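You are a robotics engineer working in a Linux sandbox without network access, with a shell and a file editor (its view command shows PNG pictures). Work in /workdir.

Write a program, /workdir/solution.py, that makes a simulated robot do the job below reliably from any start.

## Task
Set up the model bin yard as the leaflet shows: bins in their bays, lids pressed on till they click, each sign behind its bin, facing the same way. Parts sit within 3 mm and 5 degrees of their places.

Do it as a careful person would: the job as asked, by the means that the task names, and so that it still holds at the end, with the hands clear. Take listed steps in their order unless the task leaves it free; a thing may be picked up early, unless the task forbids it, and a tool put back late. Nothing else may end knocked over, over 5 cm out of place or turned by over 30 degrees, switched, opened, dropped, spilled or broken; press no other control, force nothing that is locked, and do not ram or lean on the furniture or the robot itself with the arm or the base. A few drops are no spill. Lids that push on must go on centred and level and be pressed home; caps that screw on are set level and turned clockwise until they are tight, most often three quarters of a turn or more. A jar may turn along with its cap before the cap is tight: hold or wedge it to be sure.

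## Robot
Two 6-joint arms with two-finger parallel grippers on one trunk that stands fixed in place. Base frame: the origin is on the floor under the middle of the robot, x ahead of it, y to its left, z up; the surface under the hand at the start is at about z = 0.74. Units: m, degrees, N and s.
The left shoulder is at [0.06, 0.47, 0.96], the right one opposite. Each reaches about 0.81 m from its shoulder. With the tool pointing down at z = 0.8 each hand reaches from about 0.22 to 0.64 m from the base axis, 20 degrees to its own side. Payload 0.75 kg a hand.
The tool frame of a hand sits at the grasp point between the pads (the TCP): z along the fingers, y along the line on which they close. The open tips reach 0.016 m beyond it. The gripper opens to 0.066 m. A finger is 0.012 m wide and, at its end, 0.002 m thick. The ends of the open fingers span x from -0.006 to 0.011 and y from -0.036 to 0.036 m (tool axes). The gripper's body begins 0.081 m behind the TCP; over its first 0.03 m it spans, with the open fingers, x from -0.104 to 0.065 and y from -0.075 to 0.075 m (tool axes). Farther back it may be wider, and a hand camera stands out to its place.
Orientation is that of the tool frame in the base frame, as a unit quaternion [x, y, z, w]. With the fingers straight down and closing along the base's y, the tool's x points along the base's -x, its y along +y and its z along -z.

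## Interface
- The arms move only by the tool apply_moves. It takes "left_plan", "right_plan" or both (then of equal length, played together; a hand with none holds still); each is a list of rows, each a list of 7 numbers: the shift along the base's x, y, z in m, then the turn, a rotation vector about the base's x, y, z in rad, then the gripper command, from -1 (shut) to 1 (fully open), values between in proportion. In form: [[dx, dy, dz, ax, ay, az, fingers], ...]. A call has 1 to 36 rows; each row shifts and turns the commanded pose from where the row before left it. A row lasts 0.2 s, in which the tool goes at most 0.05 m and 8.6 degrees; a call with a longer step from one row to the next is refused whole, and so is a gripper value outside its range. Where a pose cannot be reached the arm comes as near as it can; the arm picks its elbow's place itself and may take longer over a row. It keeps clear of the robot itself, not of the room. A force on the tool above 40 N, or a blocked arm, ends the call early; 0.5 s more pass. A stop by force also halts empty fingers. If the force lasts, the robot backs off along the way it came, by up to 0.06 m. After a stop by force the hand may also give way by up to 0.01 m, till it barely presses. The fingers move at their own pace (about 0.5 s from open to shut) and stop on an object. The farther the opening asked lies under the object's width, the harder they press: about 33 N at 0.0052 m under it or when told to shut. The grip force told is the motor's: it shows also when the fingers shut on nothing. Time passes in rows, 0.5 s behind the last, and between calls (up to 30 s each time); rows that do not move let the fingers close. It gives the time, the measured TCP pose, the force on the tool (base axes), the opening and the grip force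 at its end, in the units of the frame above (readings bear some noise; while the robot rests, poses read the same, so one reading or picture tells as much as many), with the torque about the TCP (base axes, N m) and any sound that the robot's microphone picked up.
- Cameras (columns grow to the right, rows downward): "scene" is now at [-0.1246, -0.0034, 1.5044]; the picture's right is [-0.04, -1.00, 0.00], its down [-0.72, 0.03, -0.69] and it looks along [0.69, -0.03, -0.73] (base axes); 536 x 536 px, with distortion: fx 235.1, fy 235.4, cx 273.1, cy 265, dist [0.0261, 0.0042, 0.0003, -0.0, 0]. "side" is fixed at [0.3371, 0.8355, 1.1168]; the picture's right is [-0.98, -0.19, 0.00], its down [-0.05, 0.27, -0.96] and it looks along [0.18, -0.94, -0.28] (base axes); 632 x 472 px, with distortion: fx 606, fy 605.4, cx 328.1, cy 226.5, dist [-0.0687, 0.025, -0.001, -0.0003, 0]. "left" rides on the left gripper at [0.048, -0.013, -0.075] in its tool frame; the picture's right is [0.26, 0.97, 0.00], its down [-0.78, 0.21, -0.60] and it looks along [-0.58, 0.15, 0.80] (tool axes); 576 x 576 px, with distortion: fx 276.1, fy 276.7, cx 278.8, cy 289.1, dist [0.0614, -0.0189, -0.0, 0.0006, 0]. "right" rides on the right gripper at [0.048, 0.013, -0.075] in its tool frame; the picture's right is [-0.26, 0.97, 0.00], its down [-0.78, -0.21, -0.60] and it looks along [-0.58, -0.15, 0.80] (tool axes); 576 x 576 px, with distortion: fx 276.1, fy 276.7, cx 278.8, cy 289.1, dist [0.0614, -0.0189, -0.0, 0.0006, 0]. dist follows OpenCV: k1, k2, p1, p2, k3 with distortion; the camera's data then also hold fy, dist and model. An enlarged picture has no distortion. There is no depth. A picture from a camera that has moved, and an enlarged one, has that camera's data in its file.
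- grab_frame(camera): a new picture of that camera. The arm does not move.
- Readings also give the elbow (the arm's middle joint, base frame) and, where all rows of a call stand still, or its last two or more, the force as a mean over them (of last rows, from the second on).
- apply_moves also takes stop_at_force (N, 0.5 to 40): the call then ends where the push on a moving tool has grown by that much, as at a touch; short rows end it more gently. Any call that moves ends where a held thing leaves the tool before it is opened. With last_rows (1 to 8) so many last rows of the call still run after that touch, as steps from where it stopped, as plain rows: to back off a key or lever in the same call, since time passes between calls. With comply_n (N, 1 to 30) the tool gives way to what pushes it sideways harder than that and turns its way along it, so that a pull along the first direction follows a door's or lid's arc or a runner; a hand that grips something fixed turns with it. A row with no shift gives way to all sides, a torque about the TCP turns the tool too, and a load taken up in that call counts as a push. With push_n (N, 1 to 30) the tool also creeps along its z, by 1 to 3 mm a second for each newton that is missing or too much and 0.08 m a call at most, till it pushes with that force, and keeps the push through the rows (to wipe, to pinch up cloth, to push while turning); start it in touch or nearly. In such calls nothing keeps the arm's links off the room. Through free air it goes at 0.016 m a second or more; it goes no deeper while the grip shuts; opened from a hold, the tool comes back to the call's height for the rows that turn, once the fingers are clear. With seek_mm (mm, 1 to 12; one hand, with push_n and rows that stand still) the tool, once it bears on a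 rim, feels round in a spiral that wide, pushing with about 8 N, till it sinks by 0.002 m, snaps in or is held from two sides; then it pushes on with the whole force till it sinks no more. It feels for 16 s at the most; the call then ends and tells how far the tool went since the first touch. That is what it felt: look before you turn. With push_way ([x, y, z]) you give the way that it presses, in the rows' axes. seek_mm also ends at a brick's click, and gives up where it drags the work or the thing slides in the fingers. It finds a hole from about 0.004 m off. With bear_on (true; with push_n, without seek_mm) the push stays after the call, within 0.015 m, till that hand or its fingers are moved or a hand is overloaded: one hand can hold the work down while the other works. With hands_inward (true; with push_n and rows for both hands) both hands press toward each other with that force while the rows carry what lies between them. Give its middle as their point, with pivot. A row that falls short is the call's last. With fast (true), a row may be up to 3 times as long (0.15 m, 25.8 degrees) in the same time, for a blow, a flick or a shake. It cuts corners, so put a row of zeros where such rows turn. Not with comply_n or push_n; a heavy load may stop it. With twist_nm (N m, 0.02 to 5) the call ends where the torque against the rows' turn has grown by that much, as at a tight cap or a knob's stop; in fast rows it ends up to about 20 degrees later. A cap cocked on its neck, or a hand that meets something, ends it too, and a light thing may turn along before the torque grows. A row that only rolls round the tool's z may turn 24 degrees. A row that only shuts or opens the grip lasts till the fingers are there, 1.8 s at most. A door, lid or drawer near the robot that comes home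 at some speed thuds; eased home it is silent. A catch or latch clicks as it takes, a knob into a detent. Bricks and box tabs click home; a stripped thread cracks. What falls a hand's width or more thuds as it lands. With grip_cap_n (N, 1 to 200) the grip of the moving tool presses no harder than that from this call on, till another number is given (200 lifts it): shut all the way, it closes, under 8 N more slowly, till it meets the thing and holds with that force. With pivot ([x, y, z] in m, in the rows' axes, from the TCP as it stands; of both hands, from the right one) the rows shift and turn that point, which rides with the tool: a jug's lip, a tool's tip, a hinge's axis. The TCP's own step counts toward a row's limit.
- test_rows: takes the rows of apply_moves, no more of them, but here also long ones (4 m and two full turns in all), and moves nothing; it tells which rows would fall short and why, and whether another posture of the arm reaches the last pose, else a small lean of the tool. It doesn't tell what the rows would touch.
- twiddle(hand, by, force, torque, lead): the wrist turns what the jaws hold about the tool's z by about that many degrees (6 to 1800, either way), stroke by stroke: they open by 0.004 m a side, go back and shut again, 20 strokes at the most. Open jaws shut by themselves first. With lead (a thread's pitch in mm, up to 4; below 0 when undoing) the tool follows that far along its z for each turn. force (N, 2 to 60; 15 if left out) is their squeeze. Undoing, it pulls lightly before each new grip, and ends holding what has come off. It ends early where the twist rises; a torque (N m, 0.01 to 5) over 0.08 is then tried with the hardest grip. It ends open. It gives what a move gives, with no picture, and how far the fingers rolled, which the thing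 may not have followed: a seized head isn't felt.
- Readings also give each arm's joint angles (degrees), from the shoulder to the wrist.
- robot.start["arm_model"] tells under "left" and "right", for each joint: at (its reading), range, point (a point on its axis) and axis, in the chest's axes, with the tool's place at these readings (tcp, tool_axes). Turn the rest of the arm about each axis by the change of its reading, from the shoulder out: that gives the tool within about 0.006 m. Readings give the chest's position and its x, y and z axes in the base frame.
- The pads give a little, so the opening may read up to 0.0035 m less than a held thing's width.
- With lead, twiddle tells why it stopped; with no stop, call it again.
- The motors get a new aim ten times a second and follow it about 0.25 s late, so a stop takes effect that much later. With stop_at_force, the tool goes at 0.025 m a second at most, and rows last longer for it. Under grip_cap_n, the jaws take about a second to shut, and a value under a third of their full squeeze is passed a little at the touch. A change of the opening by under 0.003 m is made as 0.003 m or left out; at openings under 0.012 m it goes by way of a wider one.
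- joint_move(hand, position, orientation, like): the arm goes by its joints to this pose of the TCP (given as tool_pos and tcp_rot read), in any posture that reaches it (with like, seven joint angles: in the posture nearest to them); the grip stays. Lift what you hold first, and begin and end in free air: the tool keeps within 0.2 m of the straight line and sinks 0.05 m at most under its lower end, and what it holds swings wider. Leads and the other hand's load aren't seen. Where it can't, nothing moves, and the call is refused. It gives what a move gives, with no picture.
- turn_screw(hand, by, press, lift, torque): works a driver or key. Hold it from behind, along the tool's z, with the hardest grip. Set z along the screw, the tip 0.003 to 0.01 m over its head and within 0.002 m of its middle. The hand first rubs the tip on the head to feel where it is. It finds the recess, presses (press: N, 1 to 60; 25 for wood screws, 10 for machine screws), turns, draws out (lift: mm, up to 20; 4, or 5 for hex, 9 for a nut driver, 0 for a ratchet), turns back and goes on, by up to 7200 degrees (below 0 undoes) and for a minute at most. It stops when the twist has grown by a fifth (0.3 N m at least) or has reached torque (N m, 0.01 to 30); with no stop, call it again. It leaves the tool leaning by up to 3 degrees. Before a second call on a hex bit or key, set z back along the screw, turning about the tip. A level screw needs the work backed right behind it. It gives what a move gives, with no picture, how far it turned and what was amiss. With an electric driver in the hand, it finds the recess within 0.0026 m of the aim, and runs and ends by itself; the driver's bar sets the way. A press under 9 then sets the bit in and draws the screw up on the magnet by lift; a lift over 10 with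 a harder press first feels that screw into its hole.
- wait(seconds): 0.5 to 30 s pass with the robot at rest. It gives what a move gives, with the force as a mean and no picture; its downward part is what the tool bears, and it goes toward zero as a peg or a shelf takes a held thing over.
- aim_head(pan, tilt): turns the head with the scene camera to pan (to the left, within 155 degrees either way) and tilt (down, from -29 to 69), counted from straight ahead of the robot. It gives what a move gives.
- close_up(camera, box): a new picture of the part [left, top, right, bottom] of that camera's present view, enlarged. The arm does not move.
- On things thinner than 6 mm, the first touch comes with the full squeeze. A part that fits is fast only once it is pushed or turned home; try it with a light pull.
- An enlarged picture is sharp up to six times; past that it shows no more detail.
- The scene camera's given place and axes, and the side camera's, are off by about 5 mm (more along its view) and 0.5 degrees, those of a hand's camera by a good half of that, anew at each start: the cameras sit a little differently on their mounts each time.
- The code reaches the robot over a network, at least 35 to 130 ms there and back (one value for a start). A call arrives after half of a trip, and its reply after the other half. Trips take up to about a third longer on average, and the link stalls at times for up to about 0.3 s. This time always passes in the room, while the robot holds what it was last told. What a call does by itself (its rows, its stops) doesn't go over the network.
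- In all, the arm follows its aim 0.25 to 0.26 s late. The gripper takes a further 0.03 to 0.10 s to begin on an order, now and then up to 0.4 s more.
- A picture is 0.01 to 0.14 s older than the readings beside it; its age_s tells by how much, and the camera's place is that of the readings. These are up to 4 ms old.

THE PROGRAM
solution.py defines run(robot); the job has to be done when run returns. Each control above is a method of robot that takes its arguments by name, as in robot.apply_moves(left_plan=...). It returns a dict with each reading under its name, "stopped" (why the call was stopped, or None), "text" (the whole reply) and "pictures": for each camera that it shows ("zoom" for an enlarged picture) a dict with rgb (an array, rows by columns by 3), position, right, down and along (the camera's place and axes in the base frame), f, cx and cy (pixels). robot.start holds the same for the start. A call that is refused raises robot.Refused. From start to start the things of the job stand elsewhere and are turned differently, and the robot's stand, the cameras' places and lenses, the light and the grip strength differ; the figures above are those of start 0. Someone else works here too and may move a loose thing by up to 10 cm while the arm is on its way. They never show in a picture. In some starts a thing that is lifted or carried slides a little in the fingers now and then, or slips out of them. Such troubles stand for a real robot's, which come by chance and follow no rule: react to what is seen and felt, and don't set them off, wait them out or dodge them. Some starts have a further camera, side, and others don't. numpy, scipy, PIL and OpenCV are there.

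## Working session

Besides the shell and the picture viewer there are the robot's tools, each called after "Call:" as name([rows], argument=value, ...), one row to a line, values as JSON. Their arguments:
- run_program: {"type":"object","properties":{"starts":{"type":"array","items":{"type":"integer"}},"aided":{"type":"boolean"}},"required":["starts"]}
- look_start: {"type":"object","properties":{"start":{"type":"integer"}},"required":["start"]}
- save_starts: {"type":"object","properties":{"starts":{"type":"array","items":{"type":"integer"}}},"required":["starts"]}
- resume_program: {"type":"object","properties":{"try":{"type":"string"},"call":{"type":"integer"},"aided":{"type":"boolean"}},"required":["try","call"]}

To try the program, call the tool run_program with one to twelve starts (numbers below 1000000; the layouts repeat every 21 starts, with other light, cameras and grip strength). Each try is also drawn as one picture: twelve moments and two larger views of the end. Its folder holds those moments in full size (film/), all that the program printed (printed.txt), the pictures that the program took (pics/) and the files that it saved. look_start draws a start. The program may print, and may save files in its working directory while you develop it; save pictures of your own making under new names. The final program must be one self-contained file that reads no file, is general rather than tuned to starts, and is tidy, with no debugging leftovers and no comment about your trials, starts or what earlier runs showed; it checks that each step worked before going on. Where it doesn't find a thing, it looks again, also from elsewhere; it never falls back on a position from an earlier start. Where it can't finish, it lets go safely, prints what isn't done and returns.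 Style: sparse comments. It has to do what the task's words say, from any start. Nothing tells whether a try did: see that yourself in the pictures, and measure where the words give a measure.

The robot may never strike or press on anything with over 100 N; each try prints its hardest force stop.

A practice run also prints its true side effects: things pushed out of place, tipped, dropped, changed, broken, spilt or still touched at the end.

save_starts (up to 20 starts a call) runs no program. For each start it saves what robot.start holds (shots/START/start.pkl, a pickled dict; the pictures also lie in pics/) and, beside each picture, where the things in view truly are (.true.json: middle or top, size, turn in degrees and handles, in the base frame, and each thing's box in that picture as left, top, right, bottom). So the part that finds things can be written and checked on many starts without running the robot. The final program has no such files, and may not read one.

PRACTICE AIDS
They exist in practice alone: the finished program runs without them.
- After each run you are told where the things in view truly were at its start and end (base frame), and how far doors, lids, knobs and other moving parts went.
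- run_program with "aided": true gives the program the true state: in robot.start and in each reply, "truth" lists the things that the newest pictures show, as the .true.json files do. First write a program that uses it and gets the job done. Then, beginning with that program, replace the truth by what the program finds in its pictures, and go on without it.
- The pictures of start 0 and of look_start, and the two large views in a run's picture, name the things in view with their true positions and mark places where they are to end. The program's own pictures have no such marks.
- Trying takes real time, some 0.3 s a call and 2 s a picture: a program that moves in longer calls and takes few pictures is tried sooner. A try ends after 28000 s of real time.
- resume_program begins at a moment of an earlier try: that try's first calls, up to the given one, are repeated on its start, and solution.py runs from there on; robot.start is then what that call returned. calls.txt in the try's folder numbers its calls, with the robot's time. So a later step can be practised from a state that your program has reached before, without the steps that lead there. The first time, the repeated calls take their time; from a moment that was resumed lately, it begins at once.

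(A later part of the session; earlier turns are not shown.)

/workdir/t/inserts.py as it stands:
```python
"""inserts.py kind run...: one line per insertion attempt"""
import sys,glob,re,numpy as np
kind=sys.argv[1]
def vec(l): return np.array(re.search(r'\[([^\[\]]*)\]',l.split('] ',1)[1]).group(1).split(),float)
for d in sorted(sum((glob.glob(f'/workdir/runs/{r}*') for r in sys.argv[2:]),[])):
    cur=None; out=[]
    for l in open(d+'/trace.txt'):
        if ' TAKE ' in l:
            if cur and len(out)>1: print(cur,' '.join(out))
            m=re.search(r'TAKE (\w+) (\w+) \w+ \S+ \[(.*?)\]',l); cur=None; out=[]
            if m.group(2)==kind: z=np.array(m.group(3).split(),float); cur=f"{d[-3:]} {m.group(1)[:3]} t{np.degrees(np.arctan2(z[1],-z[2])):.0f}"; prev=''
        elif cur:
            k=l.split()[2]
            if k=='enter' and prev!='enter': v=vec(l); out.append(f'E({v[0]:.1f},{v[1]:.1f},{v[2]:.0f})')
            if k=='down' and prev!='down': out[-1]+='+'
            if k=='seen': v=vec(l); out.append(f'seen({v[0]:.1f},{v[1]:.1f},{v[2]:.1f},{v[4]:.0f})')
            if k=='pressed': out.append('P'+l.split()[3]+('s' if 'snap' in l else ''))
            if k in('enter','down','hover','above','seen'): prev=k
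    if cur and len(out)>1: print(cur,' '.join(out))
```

```bash
cd /workdir && cat src/a_geom.py src/e_arm.py src/d_parts.py
```

```text
"""Sets up the model bin yard: bins into their bays, lids pressed on, signs behind them."""
import itertools

import cv2
import numpy as np
from scipy.sparse import csr_matrix
from scipy.sparse.csgraph import dijkstra
from scipy.spatial import ConvexHull
from scipy.spatial.transform import Rotation

MM = 0.001
DEG = np.pi / 180
UP = np.array([0.0, 0.0, 1.0])
UNITS = np.array([MM] * 3 + [DEG] * 3)


# ---------------------------------------------------------------- poses

def turn(vector):
    return cv2.Rodrigues(np.asarray(vector, float))[0]


def turn_of(R):
    return cv2.Rodrigues(np.ascontiguousarray(R))[0].ravel()


def rx(a):
    return turn([a, 0, 0])


def ry(a):
    return turn([0, a, 0])


def rz(a):
    return turn([0, 0, a])


def pose(p=(0, 0, 0), R=None):
    T = np.eye(4)
    T[:3, 3] = p
    if R is not None:
        T[:3, :3] = R
    return T


def flat(x, y, z, yaw):
    return pose((x, y, z), rz(yaw))


def inv(T):
    return np.linalg.inv(T)


def at(T, P):
    return np.asarray(P, float) @ T[:3, :3].T + T[:3, 3]


def shifted(T, d):
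    return pose(T[:3, 3] + d, T[:3, :3])


def moved(T, step):
    return pose(T[:3, 3] + step[:3], turn(step[3:]) @ T[:3, :3])


def gap(A, B):
    """Shift and turn that take pose A to pose B."""
    return np.r_[B[:3, 3] - A[:3, 3], turn_of(B[:3, :3] @ A[:3, :3].T)]


def yaw_of(T):
    return np.arctan2(T[1, 0] - T[0, 1], T[0, 0] + T[1, 1])


def lean_of(T):
    return np.arccos(np.clip(T[2, 2], -1, 1))


def wrap(a):
    return (a + np.pi) % (2 * np.pi) - np.pi


def norm(v):
    return float(np.linalg.norm(v))


def top(options):
    """The option with the highest first entry."""
    return max(options, key=lambda option: option[0])


def trace(*words):
    print(*words)


def miss(thing):
    return ''


# ---------------------------------------------------------------- arms

UPPER, FOREARM, HAND = np.array([0.06, 0, 0.3]), 0.3, 0.1997
LIMITS = np.array([[-150, 150], [-100, 66], [36, 168], [-160, 160], [14, 120], [-165, 165]]) * DEG
# how far each joint's aim runs ahead before the joint follows
PLAY = np.array([0.16, 0.74, 0.37, 0.22, 0.24, 0.19]) * DEG
# likely size of an arm's errors: joint offsets, its stand's place and turn, its hand's place and turn
ERRORS = np.r_[np.array([1.2, 0.8, 0.8, 2.5, 2, 2.5]) * DEG, np.array([1.5, 1.5, 3]) * MM, np.array([0.4, 0.4, 0.1]) * DEG,
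               np.ones(3) * MM, np.ones(3) * 0.4 * DEG]
OPEN = 0.066


class Trouble(Exception):
    """A step did not work out."""


def tool_turn(heading, tilt=0.0, lean=0.0):
    """Fingers down and the camera looking along the heading; tilt swings the tips that way, lean to the side."""
    return rz(heading) @ rx(lean) @ ry(np.pi - tilt)


class Arm:
    """Poses are where the tool truly is, as far as the errors of the readings are known."""

    def __init__(self, robot, side):
        self.robot, self.side = robot, side
        self.shoulder = np.array([0.06, 0.47 if side == 'left' else -0.47, 0.9601])
        self.rest = pose((0.33, 1.06 * self.shoulder[1], 1.05), tool_turn(0))
        self.error = np.zeros(len(ERRORS))
        self.slack, self.ahead = np.zeros(6), np.zeros(6)
        self.fingers = 1.0
        self.held = self.in_hand = self.held_width = None
        self.held_over = False
        self.heard = ''
        self.note(robot.start)

    def note(self, reply):
        R = Rotation.from_quat(reply[self.side + '_tcp_rot']).as_matrix()
        self.q = self.solve(pose(reply[self.side + '_tool_pos'], R))
        self.width = reply[self.side + '_gripper_width']
        self.force = np.array(reply[self.side + '_ft_force'])

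    def forward(self, q):
        R = rz(q[0]) @ ry(q[1])
        elbow = self.shoulder + R @ UPPER
        R = R @ ry(q[2])
        wrist = elbow + FOREARM * R[:, 2]
        R = R @ rz(q[3]) @ ry(q[4]) @ rz(q[5])
        return pose(wrist + HAND * R[:, 2], R)

    def solve(self, T):
        x, y, z = T[:3, 3] - HAND * T[:3, 2] - self.shoulder
        a = norm(UPPER)
        bend = np.arccos(np.clip((x * x + y * y + z * z - a * a - FOREARM ** 2) / (2 * a * FOREARM), -1, 1))
        rise = np.arctan2(np.hypot(x, y), z) - np.arctan2(FOREARM * np.sin(bend), a + FOREARM * np.cos(bend))
        crank = np.arctan2(UPPER[0], UPPER[2])
        swing = np.arctan2(y, x)
        W = (rz(swing) @ ry(rise + bend)).T @ T[:3, :3]
        return np.array([swing, rise - crank, bend + crank, np.arctan2(W[1, 2], W[0, 2]),
                         np.arccos(np.clip(W[2, 2], -1, 1)), np.arctan2(W[2, 1], -W[2, 0])])

    def true(self, q, error=None):
        e = self.error if error is None else error
        return about(self.shoulder, e[6:12]) @ self.forward(q + e[:6]) @ about(np.zeros(3), e[12:])

    def joints(self, T):
        e = self.error
        return self.solve(inv(about(self.shoulder, e[6:12])) @ T @ inv(about(np.zeros(3), e[12:]))) - e[:6]

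    @property
    def tool(self):
        return self.true(self.q)

    def error_slopes(self):
        T = self.tool
        return np.array([gap(T, self.true(self.q, self.error + d)) for d in np.eye(len(ERRORS)) * 1e-4]).T / 1e-4

    def leeway(self, q):
        """How far the joints would be from their limits."""
        return np.minimum(q - LIMITS[:, 0], LIMITS[:, 1] - q).min()

    def margin(self, T):
        return self.leeway(self.joints(T))

    def send(self, postures, short=True, **options):
        """Moves the joints' aims as the postures differ from the present one; False if something stopped that."""
        before = self.q
        poses = [self.forward(q) for q in [before, *postures]]
        steps = []
        for A, B in zip(poses, poses[1:]):
            step = gap(A, B)
            n = int(max(norm(step[:3]) / 0.048, norm(step[3:]) / (8.3 * DEG))) + 1
            steps += [step / n] * n
        for first in range(0, len(steps), 36):
            rows = [[*map(float, step), self.fingers] for step in steps[first:first + 36]]
            reply = self.robot.apply_moves(**{self.side + '_plan': rows}, **options)
            self.note(reply)
            self.heard += str(reply.get('heard', ''))
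            odd = [l for l in reply['text'].split('\n') if not l.startswith(('t:', 'left', 'right', 'chest', 'head', 'truth', 'stops so'))]
            if odd:
                trace('   !', str(odd)[:400])
            if reply['stopped']:
                break
        if short:
            self.slack = np.clip(self.slack + postures[-1] - self.q, -PLAY - 0.08 * DEG, PLAY + 0.08 * DEG)
        else:
            for step in np.diff([before, *postures], axis=0):
                self.slack = np.clip(self.slack + step, -PLAY, PLAY)
        self.ahead = self.ahead + postures[-1] - self.q
        if reply['stopped']:
            self.slack, self.ahead = np.zeros(6), np.zeros(6)
        if self.held and (self.width < self.held_width - 6 * MM or 'left the tool' in str(reply['stopped'])):
            lost, self.held = self.held, None
            lost.T = self.tool @ self.in_hand if lost.kind != 'base' else lost.T
            raise Trouble(f'the {lost.name} slipped out')
        return not reply['stopped']

    def line(self, goals, stride=0.03, start=None):
        """Postures that take the tool on straight lines through the goals."""
        postures = []
        for A, B in zip([self.tool if start is None else start, *goals], goals):
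            step = gap(A, B)
            n = int(max(norm(step[:3]) / stride, norm(step[3:]) / (5 * DEG))) + 1
            postures += [self.joints(moved(A, t * step)) for t in np.arange(1, n + 1) / n]
        return postures

    def swing(self, goals):
        """Postures that take the joints evenly from one goal to the next."""
        postures = [self.q]
        for goal in goals:
            a, b = postures[-1], self.joints(goal)
            n = int(max(norm(gap(self.true(a), goal)[:3]) / 0.032, np.abs(b - a).max() / (7.5 * DEG))) + 1
            postures += list(np.linspace(a, b, n + 1)[1:])
        return postures[1:]

    def raised(self, T, height):
        """The pose lifted to at least that height, and drawn in as far as the reach demands."""
        lifted = shifted(T, UP * max(0, height - T[2, 3]))
        inward = (self.shoulder - T[:3, 3]) * [1, 1, 0]
        options = [shifted(lifted, share * inward) for share in np.arange(0, 0.3, 0.02)]
        return max(options, key=lambda each: min(self.margin(each), 2 * DEG))

    def follow(self, postures, **options):
        """Goes through the postures, with each joint's aim ahead by its play."""
        lead, aims = -self.slack, []
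        for q, step in zip(postures, np.diff([self.q, *postures], axis=0)):
            lead = np.clip(lead + self.slack + 4 * step, -PLAY, PLAY) - self.slack
            aims.append(q + lead)
        return self.send(aims, len(aims) < 3, **options)

    def travel(self, goals, stride=0.03, **options):
        postures = self.line(goals, stride)
        return self.follow(postures, **options) if len(postures) > 2 else self.nudge(goals[-1], **options)

    def brace(self):
        """Call while nothing bears on the tool, before the moves made with bear."""
        self.ahead = self.slack.copy()

    def bear(self, goals, stride):
        """Aims at the goals like a spring, however far something holds the tool back."""
        aim = self.q + self.ahead - self.slack
        return self.follow([q + self.slack - self.ahead for q in self.line(goals, stride, self.true(aim))])

    def nudge(self, goal, **options):
        """A short move that first takes up the play of the joints, so that they start together."""
        wanted = self.joints(goal) - self.q
        weight = np.tanh(wanted / (0.12 * DEG))
        taut = self.q + weight * PLAY - np.abs(weight) * self.slack
        return self.send([taut + share * wanted for share in (0, 0.3, 0.65, 1)], **options)

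    def settle(self, goal, within=1.5 * MM, tries=4):
        for _ in range(tries):
            off = gap(self.tool, goal)
            if norm(off[:3]) < within and norm(off[3:]) < 1.5 * DEG:
                return
            self.travel([goal])

    def push(self, newtons, **options):
        self.send([self.q] * 6, push_n=newtons, push_way=[0, 0, -1], **options)
        self.slack = np.zeros(6)

    def grip(self, width, **options):
        self.fingers = float(np.clip(2 * width / OPEN - 1, -1, 1))
        self.send([self.q], **options)

    def release(self, width=OPEN):
        self.held = None
        self.grip(width)


# ---------------------------------------------------------------- the parts of the model

# Each part has its origin under its middle, x to the right and y to the back, as the leaflet shows it.
COLUMNS = {'blue': -123, 'yellow': -41, 'red': 41, 'green': 123}
SLAB, WALL, WALL_Y = 18, 40, 58
# how deep a part sinks in from the rim, and its y and z on the base then
DEPTHS = {'bin': 9 * MM, 'lid': 5 * MM, 'sign': 20 * MM}
PLACES = {'bin': (-18.1, 9), 'lid': (-18.1, 81), 'sign': (WALL_Y, 20)}
# a bin enters a little too far back: its wheels roll it into the bay
ENTRIES = {'bin': pose((0, 2.5 * MM, 0)), 'lid': np.eye(4), 'sign': np.eye(4)}


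def base_shape():
    shape = Shape()
    shape.solid(block(336, 144, 0, SLAB), 'dark')
    shape.outline(ring(336, 144, SLAB), 'plain', sides=(1, 2, 3))
    shape.solid(block(336, 28, SLAB, WALL, y=WALL_Y), 'brown')
    shape.outline(ring(336, 28, WALL, y=WALL_Y), 'plain')
    half = [(21.25, -40.4), (21.25, -10), (26.8, -10), (26.8, 11.8)]
    bay = half + [(-x, y) for x, y in half[::-1]]
    for column in COLUMNS.values():
        shape.outline([(column + x, y, SLAB) for x, y in bay], 'dark')
        shape.outline(ring(74, 16, SLAB + 0.4, 0, column, -58), 'light')
        shape.outline(ring(10.7, 10.7, WALL, 0, column, WALL_Y), 'dark')
    return shape


def bin_shape(colour):
    shape = Shape()
    shape.solid(np.vstack([ring(40, 42, 0, 4), ring(50, 52, 75.5, 4.5), ring(49, 51, 76, 4)]), colour)
    shape.outline(ring(45, 47, 76, 2.7), 'plain')
    shape.solid(block(33.5, 3.4, 68, 71.4, y=32), colour)
    angles = np.linspace(0, 2 * np.pi, 14, endpoint=False)
    for side in (1, -1):
        shape.solid([(side * x, 19 + 10 * np.cos(a), 10 + 10 * np.sin(a)) for x in (21.4, 25.7) for a in angles], 'black')
    return shape


def lid_shape(colour):
    shape = Shape()
    shape.solid(block(44, 46, 0, 4))
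    shape.solid(block(53, 55, 4, 12, 1.8), colour)
    shape.solid(block(30, 12, 10, 24, 2), colour)
    shape.outline(ring(52, 54, 11.5), 'plain')
    shape.outline(ring(29, 11, 23.5), 'plain')
    return shape


def sign_shape(colour):
    shape = Shape()
    shape.solid(np.vstack([ring(7.6, 7.6, 0), ring(10, 10, 1.6), ring(10, 10, 84)]), 'plain')
    shape.solid(block(46, 12, 84, 130, 1.1), colour)
    shape.outline([(x, -6.15, 107 + y) for x, y, _ in ring(37.1, 37.1, 0, 2.5)], 'pale')
    return shape


def finger_shape(side):
    shape = Shape()
    corners = [(8.6, 0, 16.6), (8.6, 1.6, 16.6), (-1.2, -0.1, 16.4), (-26.1, 6.6, -55), (22, 4, -55),
               (19.4, 22.8, -35), (-10, 22.8, -35)]
    shape.solid(np.array(corners) * [1, side, 1], 'black')
    shape.solid(block(54, 66, -95, -27, 12, x=5, y=side * 39))
    return shape


FINGERS = {side: finger_shape(side) for side in (1, -1)}
FINGERTIP = np.array([3.7, 0, 16.4]) * MM


def fingers_at(tool, width):
    return [(shape, tool @ pose((0, side * width / 2, 0))) for side, shape in FINGERS.items()]


def hand_shape():
    shape = Shape()
    shape.solid(block(80, 150, -115, -81))
    shape.solid(block(66, 50, -145, -81, x=-71))
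    shape.solid(block(34, 56, -100, -62, x=51))
    shape.solid(block(90, 90, -250, -115))
    return shape


HAND_BODY = hand_shape()


SHAPES = {'base': lambda colour: base_shape(), 'bin': bin_shape, 'lid': lid_shape, 'sign': sign_shape}
# the ways down, in its own frame, with which a thing can lie on the table; standing comes first
DOWNS = {'base': [-UP], 'bin': [-UP, (1, 0, 0), (-1, 0, 0), (0, 1, 0), (0, -1, 0), UP],
         'lid': [-UP, (1, 0, 0), (0, 1, 0), UP, (0, 1, 1)], 'sign': [-UP, (0, 1, 0), (0, -1, 0), (1, 0, 0), (-1, 0, 0)]}


class Thing:
    def __init__(self, kind, colour):
        self.kind, self.colour = kind, colour
        self.name = 'base' if kind == 'base' else f'{colour} {kind}'
        self.shape = SHAPES[kind](colour)
        self.middle = next(self.shape.V[ids] for ids, _, tint in self.shape.solids if tint == colour).mean(0)
        self.skin = self.shape.skin()
        self.rests = [self.rest(down) for down in DOWNS[kind]]
        self.T = self.last_seen = self.taken_from = None
        self.home = self.clicked = False
        self.failed_holds, self.not_at = [], []

    def rest(self, down):
        """Its pose when it lies that way on a floor at height 0."""
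        planes = ConvexHull(self.shape.V).equations
        face = planes[np.argmax(planes[:, :3] @ down / -(planes @ [*self.middle, 1]))]
        R = Rotation.align_vectors([-UP], [face[:3]])[0].as_matrix()
        return pose(-face[3] * UP - R @ self.middle * [1, 1, 0], R)

    def lose(self):
        self.last_seen, self.T, self.home = self.centre(), None, False

    def refuted(self, T):
        """Whether a close look has shown that it does not lie so."""
        return any(norm(self.centre(T) - self.centre(other)) < 0.012 and T[2, :3] @ other[2, :3] > 0.9 for other in self.not_at)

    def body(self, T=None):
        return self.shape, self.T if T is None else T

    def centre(self, T=None):
        return at(self.T if T is None else T, self.middle)

    def foot(self, T=None):
        return at(self.T if T is None else T, self.shape.V)[:, 2].min()

    def twins(self, T):
        """The pose and those that are easily mistaken for it."""
        turns = {'base': [0], 'bin': [0, 90, 180, 270], 'lid': [0, 90], 'sign': [0, 180]}[self.kind]
        return [T @ flat(0, 0, 0, angle * DEG) for angle in turns]

    def places(self, base):
        """The poses in which it is at home on a base in that pose."""
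        T = base @ pose(np.array([COLUMNS[self.colour], *PLACES[self.kind]]) * MM)
        return [T, T @ flat(0, 0, 0, np.pi)] if self.kind == 'lid' else [T]

    def place(self, base):
        return min(self.places(base), key=lambda T: norm(gap(T, self.T)[3:]))

    def seated(self, base, lean):
        off = gap(self.place(base), self.T)
        return norm(off[:2]) < 3.5 * MM and abs(off[2]) < 2.7 * MM and norm(off[3:5]) < lean and abs(off[5]) < 5 * DEG
```

```bash
cd /workdir && cat src/g_sight.py src/h_plan.py
```

```text
# ---------------------------------------------------------------- keeping track of things

STRAY = spread(0.35, 0.35, 0.1, 0.1)


class Sight:
    """Knows where things are, and learns the arms' errors from pictures of the base."""

    def __init__(self, robot, arms):
        self.robot, self.arms = robot, arms
        self.base = Thing('base', 'brown')
        self.parts = [Thing(kind, colour) for kind in ('bin', 'lid', 'sign') for colour in COLUMNS]
        self.covariance = np.diag(np.square(np.r_[ERRORS, ERRORS, 0.01, 0.01, 2 * DEG]))
        self.scene_fix = np.eye(4)
        self.casts, self.mounts, self.read_mounts = {}, {}, {}
        self.scene = self.plan = self.space = None
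        for arm in arms:
            self.mount_camera(arm, robot.start['pictures'][arm.side])

    def mount_camera(self, arm, picture):
        """Finds from the fingertips how the hand's camera sits."""
        view = View(picture)
        prior = spread(3, 3, 0.3, 0.3)
        fit = refine(view, fingers_at(arm.tool, arm.width), view.T[:3, 3], prior, reaches=(30, 22, 16, 10, 6, 3, 2))
        self.casts[arm.side] = view.cast
        self.read_mounts[arm.side] = inv(arm.tool) @ view.T
        self.mounts[arm.side] = inv(fit.D @ arm.tool) @ view.T

    def bodies(self, *without):
        return [thing.body() for thing in [self.base, *self.parts] if thing.T is not None and thing not in without]

    def points(self, *without):
        things = [thing for thing in [self.base, *self.parts] if thing.T is not None and thing not in without]
        return np.vstack([np.zeros((0, 3))] + [at(thing.T, thing.skin) for thing in things])

    def move_base(self, T):
        T = flat(*T[:2, 3], TABLE, yaw_of(T))
        for part in self.parts:
            if part.home:
                part.T = T @ inv(self.base.T) @ part.T
        self.base.T = T

    def forget_base(self):
        self.covariance[-3:, -3:] += np.diag(np.square([0.015, 0.015, 4 * DEG]))

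    def zoom(self, camera, wide, point, radius):
        (u, v), depth = wide.project(point)
        half = float(np.clip(wide.f[0] * radius / max(depth, 0.02), wide.size[0] / 12, wide.size[0] / 3))
        u, v = np.clip([u, v], half, wide.size - half)
        box = [float(u - half), float(v - half), float(u + half), float(v + half)]
        view = View(self.robot.close_up(camera=camera, box=box)['pictures']['zoom'], wide.cast)
        view.T = wide.T
        return view

    def overview(self):
        wide = View(self.robot.grab_frame(camera='scene')['pictures']['scene'])
        self.scene = wide.T, [wide] + [self.zoom('scene', wide, (0.52, y, TABLE), 0.28) for y in (0.38, -0.38, 0)]
        return self.lay_out()

    def lay_out(self):
        T, views = self.scene
        for view in views:
            view.T = self.scene_fix @ T
        self.plan = None
        self.plan = plan_view(views[0], views[1:])
        return self.plan

    def find_base(self, view, hands=()):
        base = self.base
        others = self.bodies(base) + list(hands)
        best = find(view, base, [] if base.T is None else [base.T], others)
        if best[0] < 0.8:
            best = top([best, find(view, base, guesses(view, base, [pose((0, 0, TABLE))], others, 6), others)])
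        trace('find base', round(best[0], 2))
        if best[0] > 0.5:
            self.move_base(best[1])
            self.forget_base()
        return best[0] > 0.5

    def find_part(self, view, part, hands=(), fallen=True):
        """Searches the view for the part: in its place, standing about, or fallen over."""
        others = self.bodies(part) + list(hands)
        best = find(view, part, part.places(self.base.T)[:1] + ([] if part.T is None else [part.T]), others)
        for rests, odds in ((part.rests[:1], 1), (part.rests[1:], fallen * (0.75 if part.taken_from is None else 0.95))):
            if best[0] < 0.75 * odds:
                score, T = find(view, part, guesses(view, part, [shifted(T, UP * BOARD) for T in rests], others, 10), others)
                best = top([best, (odds * score, T)])
        part.T = best[1] if best[0] > 0.5 else None
        trace('survey', part.name, round(best[0], 2), miss(part))
        return best[0]

    def find_parts(self):
        """Checks the parts against the latest plan view, and searches for those that have moved."""
        held = [arm.held for arm in self.arms]
        for part in self.parts:
            if part.T is not None and part not in held:
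                like = likeness(self.plan, part, part.T, self.bodies(part))
                trace('check', part.name, round(like, 2))
                if not part.home and like < 0.7:
                    like, T = find(self.plan, part, [part.T], self.bodies(part))
                    part.T = T if like > 0.65 else part.T
                    trace('refit', round(like, 2), miss(part))
                if like < (0.35 if part.home else 0.65):
                    part.lose()
        scores = {part: self.find_part(self.plan, part, fallen=False) for part in self.parts if part.T is None}
        # what was partly hidden shows better once the things before it are known
        for part in scores:
            if scores[part] < 0.7:
                self.find_part(self.plan, part)

    def map_floor(self):
        self.space = floor_space(self.plan, self.bodies(*(part for part in self.parts if not part.home)))

    def mend_scene_camera(self):
        """Corrects the scene camera's place so that the latest plan view shows the base where the hands saw it."""
        fit = locate(self.plan, [self.base.body()], self.plan.T[:3, 3], spread(5, 6, 0.5, 0.5), self.bodies(self.base), 24, 1)
        trace('mend', fit.share, fit.count, fit.step / UNITS)
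        if fit.good():
            self.scene_fix = inv(fit.D) @ self.scene_fix
            self.lay_out()

    def look(self, arm):
        view = View(self.robot.grab_frame(camera=arm.side)['pictures'][arm.side], self.casts[arm.side])
        self.casts[arm.side] = view.cast
        q = arm.solve(view.T @ inv(self.read_mounts[arm.side]))
        arm.slack, arm.ahead, arm.q = arm.slack + arm.q - q, arm.ahead + arm.q - q, q
        self.attach(arm, view)
        return view

    def attach(self, arm, view):
        view.T = arm.tool @ self.mounts[arm.side]
        if arm.held and arm.held is not self.base:
            arm.held.T = arm.tool @ arm.in_hand

    def see_base(self, arm, view, reach=0):
        """The base's pose as the hand's picture shows it; improves the knowledge of the arm's errors."""
        base, centre = self.base, arm.tool[:3, 3]
        first = self.arms.index(arm) * len(ERRORS)
        G = np.zeros((6, len(self.covariance)))
        G[:, first:first + len(ERRORS)] = -arm.error_slopes()
        G[:2, -3:-1] = np.eye(2)
        G[:, -1] = np.r_[np.cross(UP, centre - base.T[:3, 3]), UP]
        kept = self.covariance.copy()
        kept[-3:, -3:] += np.diag(np.square([0.3 * MM, 0.3 * MM, 0.1 * DEG]))
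        loose = kept.copy()
        loose[-3:, -3:] += np.diag(np.square([0.015, 0.015, 4 * DEG]))
        prior = G @ loose @ G.T + STRAY
        others = self.bodies(base) + fingers_at(arm.tool, arm.width)
        fit = locate(view, [base.body()], centre, prior, others, reach, 0.75)
        trace('  base', arm.side, round(fit.share, 2), fit.count, (fit.step / UNITS).round(1))
        if not fit.good(0.7, 25 if arm.held and not reach else 60):
            return None
        pull = (fit.information + np.linalg.inv(prior)) @ fit.step
        for P in (kept, loose):
            stiffness = np.linalg.inv(G @ P @ G.T + STRAY)
            after = np.linalg.inv(fit.information + stiffness)
            step = after @ pull
            if step @ stiffness @ step < 25:
                break
        gain = P @ G.T @ stiffness
        change = gain @ step
        self.covariance = P - gain @ (np.linalg.inv(stiffness) - after) @ gain.T
        seen = inv(arm.tool) @ fit.D @ base.T
        for number, each in enumerate(self.arms):
            each.error = each.error + change[number * len(ERRORS):(number + 1) * len(ERRORS)]
        self.move_base(flat(*(base.T[:2, 3] + change[-3:-1]), TABLE, yaw_of(base.T) + change[-1]))
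        self.attach(arm, view)
        trace('    ->', miss(base), (arm.error[:6] / DEG).round(1))
        return arm.tool @ seen

    def track_base(self, arm):
        """Finds the held base again, which turns between the fingers as it drags on the table."""
        view, tip = self.look(arm), at(arm.tool, FINGERTIP)
        best = (0, arm.tool @ arm.in_hand)
        for angle in (0, -6, 6, -12, 12, -18, 18, -24, 24):
            self.move_base(about(tip, np.r_[0, 0, 0, UP * angle * DEG]) @ arm.tool @ arm.in_hand)
            others = self.bodies(self.base) + fingers_at(arm.tool, arm.width)
            fit = refine(view, [self.base.body()], tip, spread(6, 2, 0.5, 5), others, reaches=(22, 14, 8, 5, 3, 2))
            if fit.good(0.6, 50) and fit.share > best[0]:
                best = fit.share, fit.D @ self.base.T
            if best[0] > 0.85:
                break
        self.move_base(best[1])
        self.forget_base()
        trace('  track', round(best[0], 2), angle, miss(self.base), arm.width, arm.force, (gap(arm.tool @ arm.in_hand, self.base.T) / UNITS).round(1))
        arm.in_hand = inv(arm.tool) @ self.base.T
        return best[0] > 0

    def need_base(self, arm, view):
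        for reach in (0, 50):
            if (seen := self.see_base(arm, view, reach)) is not None:
                return seen
        raise Trouble('the base is not where it was')

    def see(self, arm, view, part, prior, reach=0, poses=None, sure=0.75):
        """Fits a part to the hand's picture, from its pose as known or from each of the poses in turn."""
        others = self.bodies(part) + fingers_at(arm.tool, arm.width)
        found = []
        for T in poses or [part.T]:
            fit = locate(view, [part.body(T)], part.centre(T), prior, others, reach, 0.6)
            like = likeness(view, part, fit.D @ T, others)
            trace('  ', part.name, round(fit.share, 2), fit.count, round(like, 2), (fit.step / UNITS).round(1))
            found.append((fit.share * like * fit.good(0.42, 25), fit.D @ T))
            if found[-1][0] > 0.5 and fit.share > sure:
                break
        quality, T = top(found)
        if quality < 0.3:
            return 0
        part.T = T
        trace('    ->', miss(part))
        if arm.held is part:
            arm.in_hand = inv(arm.tool) @ part.T
        return quality

    def see_loose(self, arm, view, part, reach):
        """Fits a part that lies about, which may be turned, tilted or farther off than thought."""
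        before = part.T
        quality = self.see(arm, view, part, spread(6, 3, 0.7, 4), reach, part.twins(before), 0.92)
        if quality < 0.5:
            first = part.T
            if self.see(arm, view, part, spread(12, 8, 8, 10), 70, part.twins(before), 0.92) > 1.1 * quality:
                return True
            part.T = first
        return quality > 0

    def see_neighbours(self, arm, view, part):
        for other in self.parts:
            if other is not part and other.T is not None and not other.home and norm(other.centre() - part.centre()) < 0.15:
                before = other.T
                if view.inside(view.project(other.centre())[0], 30) and self.see(arm, view, other, spread(6, 2, 0.5, 3), 40) < 0.5:
                    other.T = before

    def see_held(self, arm, view, prior):
        """Fits the held part, which may have swung between the fingertips."""
        part, tool = arm.held, arm.tool
        poses = [about(at(tool, FINGERTIP), np.r_[0, 0, 0, tool[:3, 1] * angle * DEG]) @ part.T for angle in (0, -10, 10, -22, 22)]
        quality = self.see(arm, view, part, prior)
        if quality < 0.42 and not self.see(arm, view, part, spread(5, 5, 6, 4), 30, [part.T, *poses]) and not quality:
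            raise Trouble(f'the {part.name} is not seen in the hand')


# ---------------------------------------------------------------- planning

def clearance(tool, width, points, load=None, floor=TABLE):
    """Least distance of the hand, and of a load given as shape and pose in the hand, from the points and the floor."""
    bodies = [(HAND_BODY, tool), *fingers_at(tool, width)] + ([(load[0], tool @ load[1])] if load else [])
    return min(min(shape.distance(at(inv(T), points)), at(T, shape.V)[:, 2].min() - floor) for shape, T in bodies)


def backed(tool, distance):
    return tool @ pose((0, 0, -distance))


def hold_at(point, heading, tilt, lean, depth=0.0):
    """The tool's pose with the pads on the point and the fingertips so far past it."""
    R = tool_turn(heading * DEG, tilt * DEG, lean * DEG)
    return pose(np.array(point) * MM - R @ (FINGERTIP - UP * depth * MM), R)


class Grasp:
    """A way to hold a thing, in the thing's own frame; closing, the fingers square it to themselves."""

    def __init__(self, point, heading, tilt, lean, depth, width, opening, cost, lift=0.0):
        self.T = hold_at(point, heading, tilt, lean, depth)
        self.in_hand = inv(hold_at(point, heading, tilt, 0, depth))
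        self.width, self.opening, self.cost, self.lift = width * MM, opening * MM, cost, lift


def grasps(kind):
    tilts = range(-40, 41, 5)
    if kind == 'base':
        wall = [Grasp((x, WALL_Y, 23 + abs(tilt) / 15 + abs(lean) / 3), heading, tilt, lean, 0, 28, 46,
                      abs(x) / 30 + abs(tilt) / 15 + abs(lean) / 2 + 2 * (x * np.cos(heading * DEG) > 60), 0.045)
                for x in (-160, -140, -100, -60, -20, 20, 60, 100, 140, 160) for heading in (0, 180)
                for tilt in (-35, -20, 0, 15, 30, 40) for lean in (0, -8, 8, -16, 16)]
        ribs = [Grasp((x, -25 + tilt * heading / 450, 11 + abs(tilt) / 15), heading, tilt, 0, 0, 39, 58,
                      3 + abs(x) / 30 + abs(tilt) / 15, 0.02)
                for x in (-82, 0, 82) for heading in (90, -90) for tilt in (-30, -15, 0, 15, 30, 40)]
        return wall + ribs
    # the steep tilts serve to right what has fallen over
    steep = [-135, -120, -90, -60, -52, -45, 45, 52, 60, 90, 120, 135]
    if kind == 'bin':
        across = [Grasp((0, 0, 57 - max(0, abs(tilt) - 35) / 8), heading, tilt, lean, 6, 47, 66, abs(tilt - 10) / 8 + abs(lean) / 1.5)
                  for heading in (90, -90) for tilt in [*tilts, *steep] for lean in (0, -4, 4, -8, 8, -12, 12, -16, 16)]
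        return across + [Grasp((0, 0, 42), heading, tilt, 0, 6, 48, 66, 12 + abs(tilt) / 8)
                         for heading in (0, 180) for tilt in steep if abs(tilt) > 50]
    if kind == 'lid':
        bar = [Grasp((0, 0, 17.5 + abs(tilt) / 20), heading, tilt, lean, 4, *((29, 44) if heading % 180 else (11, 28)),
                     abs(tilt) / 6 + abs(lean))
               for heading in (0, 90, 180, 270) for tilt in tilts for lean in (0, -6, 6)]
        return bar + [Grasp((0, 0, 9), heading, tilt, 0, 3, 53, 66, 20)
                      for heading in (0, 90, 180, 270) for tilt in [*steep, 180]]
    # the more the hand tilts, the lower it has to hold a sign to keep the foot in view
    return [Grasp((0, 0, np.interp(tilt, (15, 32), (107, 94))), heading, tilt, lean, 6 if abs(tilt) < 45 else 1, 45, 62,
                  abs(tilt - 15) / 6 + np.clip(1.5 * (abs(tilt) - 32), 0, 18) + 1.5 * abs(lean) + 6 * (heading < 0))
            for heading in (90, -90) for tilt in [*tilts, 32, 37, *steep] for lean in (0, -5, 5)]


GRASPS = {kind: grasps(kind) for kind in ('base', 'bin', 'lid', 'sign')}


def floor_space(plan, bodies):
    """For each pixel of the plan view, the distance to what stands on the table besides these bodies."""
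    _, s, v = cv2.split(plan.hsv)
    taken = ((s > 0.25) | (v < 0.4 * plan.white)).astype(np.uint8)
    own = np.zeros_like(taken)
    for shape, T in bodies:
        cv2.fillConvexPoly(own, cv2.convexHull(plan.project(at(T, shape.V))[0].astype(np.int32)), 1)
    taken[cv2.dilate(own, np.ones((15, 15))) > 0] = 0
    taken = cv2.morphologyEx(taken, cv2.MORPH_OPEN, np.ones((7, 7)))
    return cv2.distanceTransform(1 - taken, cv2.DIST_L2, 5) * MM


def space_at(space, xy):
    cells = np.clip(np.round((FIELD[1] - xy) / MM).astype(int), 0, np.array(space.shape) - 1)
    return space[cells[..., 0], cells[..., 1]]


def slide_route(space, start, goal, farthest):
    """Poses on which the base slides from start to goal, well clear of other things."""
    axes = [goal[0, 3] + np.arange(-6, 40) * 0.01, goal[1, 3] + np.arange(-45, 46) * 0.01, yaw_of(goal) + np.arange(72) * 5 * DEG]
    axes[1] = axes[1][np.abs(axes[1]) < 0.3]
    places = np.stack(np.meshgrid(axes[0], axes[1], indexing='ij'), -1)
    corners = ring(336, 144, 0) * MM
    rim = np.vstack([np.linspace(a, b, int(norm(b - a) / 0.012)) for a, b in zip(corners, np.roll(corners, 1, 0))])
    room = []
    for yaw in axes[2]:
        xy = places[:, :, None] + (rim @ rz(yaw).T)[:, :2]
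        room.append(np.minimum(space_at(space, xy), farthest - xy[..., 0]).min(-1))
    toll = 1 + 60 * np.exp(-np.maximum(np.stack(room, -1), -0.02) / 0.008)
    toll[[0, -1]] = toll[:, [0, -1]] = 1e6
    ids = np.arange(toll.size, dtype=np.int32).reshape(toll.shape)
    steps = np.array(list(itertools.product((-1, 0, 1), repeat=3))[:13])
    ends = np.stack([np.roll(ids, step, (0, 1, 2)).ravel() for step in steps], 1)
    cost = toll.ravel()[ends]
    cost += toll.reshape(-1, 1)
    cost *= np.linalg.norm(steps * [1, 1, 1.3], axis=1)
    links = csr_matrix((cost.ravel(), ends.ravel(), len(steps) * np.arange(ids.size + 1, dtype=np.int32)))

    def cell(T):
        return ids[np.abs(axes[0] - T[0, 3]).argmin(), np.abs(axes[1] - T[1, 3]).argmin(), np.abs(wrap(axes[2] - yaw_of(T))).argmin()]

    onward = dijkstra(links, False, cell(goal), True)[1]
    chain = [cell(start)]
    while onward[chain[-1]] >= 0:
        chain.append(onward[chain[-1]])
    route = np.array([axis[k] for axis, k in zip(axes, np.unravel_index(chain, ids.shape))]).T
    route = np.vstack([[*start[:2, 3], yaw_of(start)], route[1:-1], [*goal[:2, 3], yaw_of(goal)]])
    route[:, 2] = np.unwrap(route[:, 2])
    for _ in range(3):
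        route[1:-1] = (route[:-2] + route[1:-1] + route[2:]) / 3
    return [flat(x, y, TABLE, yaw) for x, y, yaw in route]


def skids(grasp, route):
    """How far the far side of the base may stray by each pose of the route, as it turns between the fingers."""
    lever = -at(grasp.T, FINGERTIP) * [1, 1, 0]
    way = lever / norm(lever)
    far = way / np.abs(way[:2] / [0.168, 0.072]).max()
    total = [0.0]
    for A, B in zip(route, route[1:]):
        step = at(inv(A) @ B, far) - far
        aside = abs(np.cross(way, step)[2]) + 0.5 * max(0, way @ step)
        twist = abs(gap(A, B)[5]) * max(0, 0.045 - grasp.lift) * 1.5
        total.append(total[-1] + twist + max(0, aside - norm(step) * 0.062 / norm(lever)))
    return np.array(total)


def pick_slide(arms, route, riders, points):
    """The arm and grasp that take the base farthest along the route, and how many poses far."""
    options = []
    for arm, grasp in itertools.product(arms, GRASPS['base']):
        if arm.margin(backed(route[0] @ grasp.T, 0.04)) < 2 * DEG:
            continue
        count, roll = 0, arm.joints(route[0] @ grasp.T)[5]
        for T, skid in zip(route, skids(grasp, route)):
            q = arm.joints(T @ grasp.T)
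            if arm.leeway(q) < 2.5 * DEG or abs(q[5] - roll) > 1 or skid > 0.02:
                break
            count, roll = count + 1, q[5]
        options.append((count + 8 * (count == len(route)) - grasp.cost, count, arm, grasp))
    best = None
    for merit, count, arm, grasp in sorted(options, key=lambda option: -option[0]):
        if best and merit < best[0]:
            break
        start = route[0] @ grasp.T
        if count < 2 or min(clearance(backed(start, d), grasp.opening, np.vstack([points, at(route[0], riders)]))
                            for d in (0, 0.03)) < 5 * MM:
            continue
        clear = next((k for k in range(1, count) if clearance(route[k] @ grasp.T, grasp.opening, points) < 0.009), count)
        merit = clear + 8 * (clear == len(route)) - grasp.cost
        if clear > 1 and (not best or merit > best[0]):
            best = merit, clear, arm, grasp
    if not best:
        raise Trouble('no hand can get at the base')
    return best[2], best[3], best[1]


def reach_for(arm, tool, rise):
    """The joints' leeway in degrees around a pose in which the hand takes or leaves a part."""
    if tool[2, 2] > -np.cos(62 * DEG):
        return -1
    return min(arm.margin(T) for T in (tool, backed(tool, 0.05), shifted(tool, UP * rise))) / DEG


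def pick_grasp(arm, part, start, goals, points):
    """Merit, grasp and goal of the best way for the arm to take the part from the start to one of the goals."""
    options = []
    for grasp in GRASPS[part.kind]:
        here = reach_for(arm, start @ grasp.T, 0.03)
        if here > 1.5:
            cost = grasp.cost + sum(8 * np.exp(-norm(gap(T, grasp.T)[3:]) / (20 * DEG)) for T in part.failed_holds)
            for goal in goals:
                there = reach_for(arm, goal @ inv(grasp.in_hand), 0.045)
                if there > 3:
                    options.append((min(here, 6) + min(there, 12) / 2 - cost - norm(gap(start, goal)[3:]), grasp, goal))
    best, rooms = (-np.inf, None, None), {}
    for merit, grasp, goal in sorted(options, key=lambda option: -option[0]):
        if merit + 12 < best[0]:
            break
        if grasp not in rooms:
            tool, floor = start @ grasp.T, min(part.foot(start), BOARD)
            rooms[grasp] = min(clearance(T, grasp.opening, points, floor=floor)
                               for T in (tool, backed(tool, 0.025), backed(tool, 0.05), shifted(tool, UP * 0.03)))
        if rooms[grasp] > 0.5 * MM:
            room = min(rooms[grasp], clearance(goal @ inv(grasp.in_hand), grasp.width + 0.01, points)) / MM
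            merit += min(room, 12) - 4 * max(0, 4 - room)
            if room > 0.5 and merit > best[0]:
                best = merit, grasp, goal
    return best


def free_spots(arm, space, points):
    """Up to three places on the bare table, well apart and within the arm's reach."""
    grid = np.array(list(itertools.product(np.arange(0.28, 0.62, 0.02), np.arange(-0.5, 0.51, 0.02))))
    room = np.minimum(space_at(space, grid), [np.linalg.norm(points[:, :2] - xy, axis=1).min() for xy in grid])
    merit = np.minimum(room, 0.1) - 0.15 * np.abs(np.linalg.norm(grid - arm.shoulder[:2], axis=1) - 0.43)
    spots = []
    for k in np.argsort(-merit):
        if len(spots) < 3 and room[k] > 0.06 and all(norm(grid[k] - xy) > 0.12 for xy in spots):
            spots.append(grid[k])
    return spots


def pick_stopover(arm, helpers, part, places, spots, points):
    """Arm, grasp and a pose on the table from which the part is better taken to its place."""
    rests = part.rests[1:] if part.kind == 'sign' else part.rests
    poses = [flat(*xy, TABLE, yaw * DEG) @ rest for xy in spots for rest in rests for yaw in range(0, 360, 45)]
    onward = [(pick_grasp(arm, part, T, places, points)[0], T) for T in poses]
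    choices = [[T for merit, T in onward if merit > least] for least in (10, 0, -np.inf)]
    choices += [[T for T in poses if lean_of(T) < lean_of(part.T) - 30 * DEG], poses]
    for goals, helper in itertools.product(choices, helpers):
        _, grasp, goal = pick_grasp(helper, part, part.T, goals, points)
        if grasp:
            return helper, grasp, goal
    raise Trouble(f'the {part.name} cannot be taken')


def pick_flight(arm, goal, points):
    """Postures that bring the hand to the goal, as low as is safe."""
    load = (arm.held.shape, arm.in_hand) if arm.held else None

    def room(T):
        return clearance(T, arm.width, points, load, TABLE + 0.02)

    ends = [(T[:3, 3], room(T)) for T in (arm.tool, goal)]
    best = (-np.inf, None)
    for height in (0, 0.87, 0.91, 0.95, 0.99, 1.03, 1.07):
        if height and height < min(arm.tool[2, 3], goal[2, 3]):
            continue
        via = [arm.raised(T, height) for T in (arm.tool, goal) if T[2, 3] < height]
        postures = arm.swing(via + [goal])
        spare = min(room(T) - min(0.028, *(near - 2 * MM + 0.3 * norm(T[:3, 3] - p) for p, near in ends))
                    for T in map(arm.true, postures))
        best = top([best, (spare, postures)])
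        if spare > 0:
            break
    return best[1]


def viewpoints(arm, target, height):
    """Reachable poses at that height in which the hand's camera faces the target, the most natural first."""
    toward = np.arctan2(*(target - arm.shoulder)[1::-1])
    found = []
    for swing, tilt in ((0, 0), (-55, 15), (55, 10), (0, -20), (0, 20), (-25, 20), (25, 20), (0, 35)):
        heading = toward + swing * DEG
        away = (height + 0.075 - target[2]) * np.tan((tilt + 28) * DEG) - 0.05
        T = pose((*(target - rz(heading)[:, 0] * away)[:2], height), tool_turn(heading, tilt * DEG))
        if arm.margin(T) > 4 * DEG:
            found.append(T)
    return found
```

```bash
cd /workdir && ./py t/inserts.py sign 023 | cut -c1-220 | head -80; ls runs/023_start107; cat runs/023_start107/printed.txt
```

```text
100 yel t15 E(-0.1,-0.2,17)+ seen(0.3,0.1,0.3,0)
100 red t20 E(-0.0,0.1,14)+ seen(0.8,0.2,0.5,-0)
100 gre t25 E(4.0,0.7,21) E(-0.4,-0.0,14)+ seen(-0.7,-0.4,-1.3,2)
100 blu t35 E(1.1,0.7,20)+ seen(3.4,-0.6,0.2,-2)
101 yel t15 E(-0.3,-0.5,14)+ seen(0.2,0.2,0.4,-0)
101 red t15 E(-0.3,-0.4,16)+ seen(1.4,0.2,0.6,-1)
101 gre t20 E(-0.5,0.2,15)+ seen(1.9,-0.4,0.7,-1)
101 blu t25 E(-0.2,0.2,17)+ seen(2.1,0.1,1.2,-1)
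102 yel t15 E(-0.7,0.4,15)+ seen(0.1,0.4,0.3,-0)
102 red t20 E(4.1,1.8,21) E(0.4,0.2,15)+ seen(0.5,0.5,0.6,-0)
102 gre t25 E(5.0,2.9,21) E(0.7,0.3,17)+ seen(-0.5,-0.7,1.2,0)
102 blu t35 E(-0.0,0.4,16)+ seen(4.6,-1.2,0.3,-2) E(-0.7,2.4,20) E(2.1,0.5,20)+ seen(4.2,-1.4,0.2,-1) E(-0.0,0.4,17)+ seen(4.8,-1.4,0.1,-3) E(-0.5,-0.3,16)+ seen(3.3,-0.9,0.3,-2)
107 yel t15 E(3.0,0.1,20) E(1.3,0.8,19)+ seen(-0.4,-0.1,0.4,0)
107 gre t25 E(3.7,1.5,20) E(-0.2,0.4,15)+ seen(2.7,-0.3,0.3,-1)
107 red t25 E(-0.1,-0.3,17)+ seen(2.2,-0.0,0.6,-2)
107 blu t37 E(0.7,0.8,20) E(0.7,1.2,20) E(3.0,1.2,20) E(-0.7,0.3,17)+ seen(5.1,-1.5,0.5,-3) E(-0.1,0.1,18)+ seen(4.4,-1.3,0.3,-2) E(0.5,1.0,19) E(1.0,2.3,20) seen(6.7,-0.8,1.0,-5) E(0.2,-1.0,21) E(-0.1,0.4,16)+ seen(3.7,
112 yel t15 E(0.3,-0.6,13)+ seen(-0.4,-0.2,0.3,0)
112 red t15 E(1.1,3.5,20) E(0.0,-0.0,17)+ seen(1.2,-0.3,0.6,-2)
112 gre t20 E(0.4,-0.3,15)+ seen(1.3,-0.5,0.6,-1)
112 blu t25 E(2.2,-0.3,20) E(0.5,-0.1,17)+ seen(2.7,-0.3,2.1,-2)
113 yel t15 E(0.4,-0.1,16)+ seen(-0.3,-0.0,0.3,0)
113 red t15 E(4.0,0.5,23) E(-0.6,-0.3,17)+ seen(1.1,-0.4,0.3,-1)
113 gre t20 E(0.2,-0.5,14)+ seen(2.2,-0.3,0.3,-1)
113 blu t20 E(-0.2,-0.1,14)+ seen(0.9,-0.1,0.5,-1)
114 yel t15 E(-0.6,-0.4,16)+ seen(0.3,0.5,0.4,-0)
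114 red t15 E(-0.5,0.1,15)+ seen(1.3,0.5,0.9,-1)
114 gre t20 E(0.6,0.3,16)+ seen(1.8,0.1,0.7,-1)
114 blu t25 E(-0.7,-0.4,15)+ seen(2.8,-0.3,0.3,-1)
115 yel t15 E(-0.3,-0.1,15)+ seen(0.2,-0.2,0.3,-0)
115 red t15 E(4.4,1.8,21) E(0.1,0.0,15)+ seen(0.7,-0.1,0.5,-1)
115 gre t20 E(-0.4,0.0,15)+ seen(2.4,0.0,0.6,-1)
115 blu t25 E(-0.1,0.3,15)+ seen(2.9,-0.2,0.3,-2)
calls.pkl
calls.txt
core_used.py
film
film.png
pics
printed.txt
solution.py
trace.txt
the blue sign does not go in
The bin yard is set up.
```

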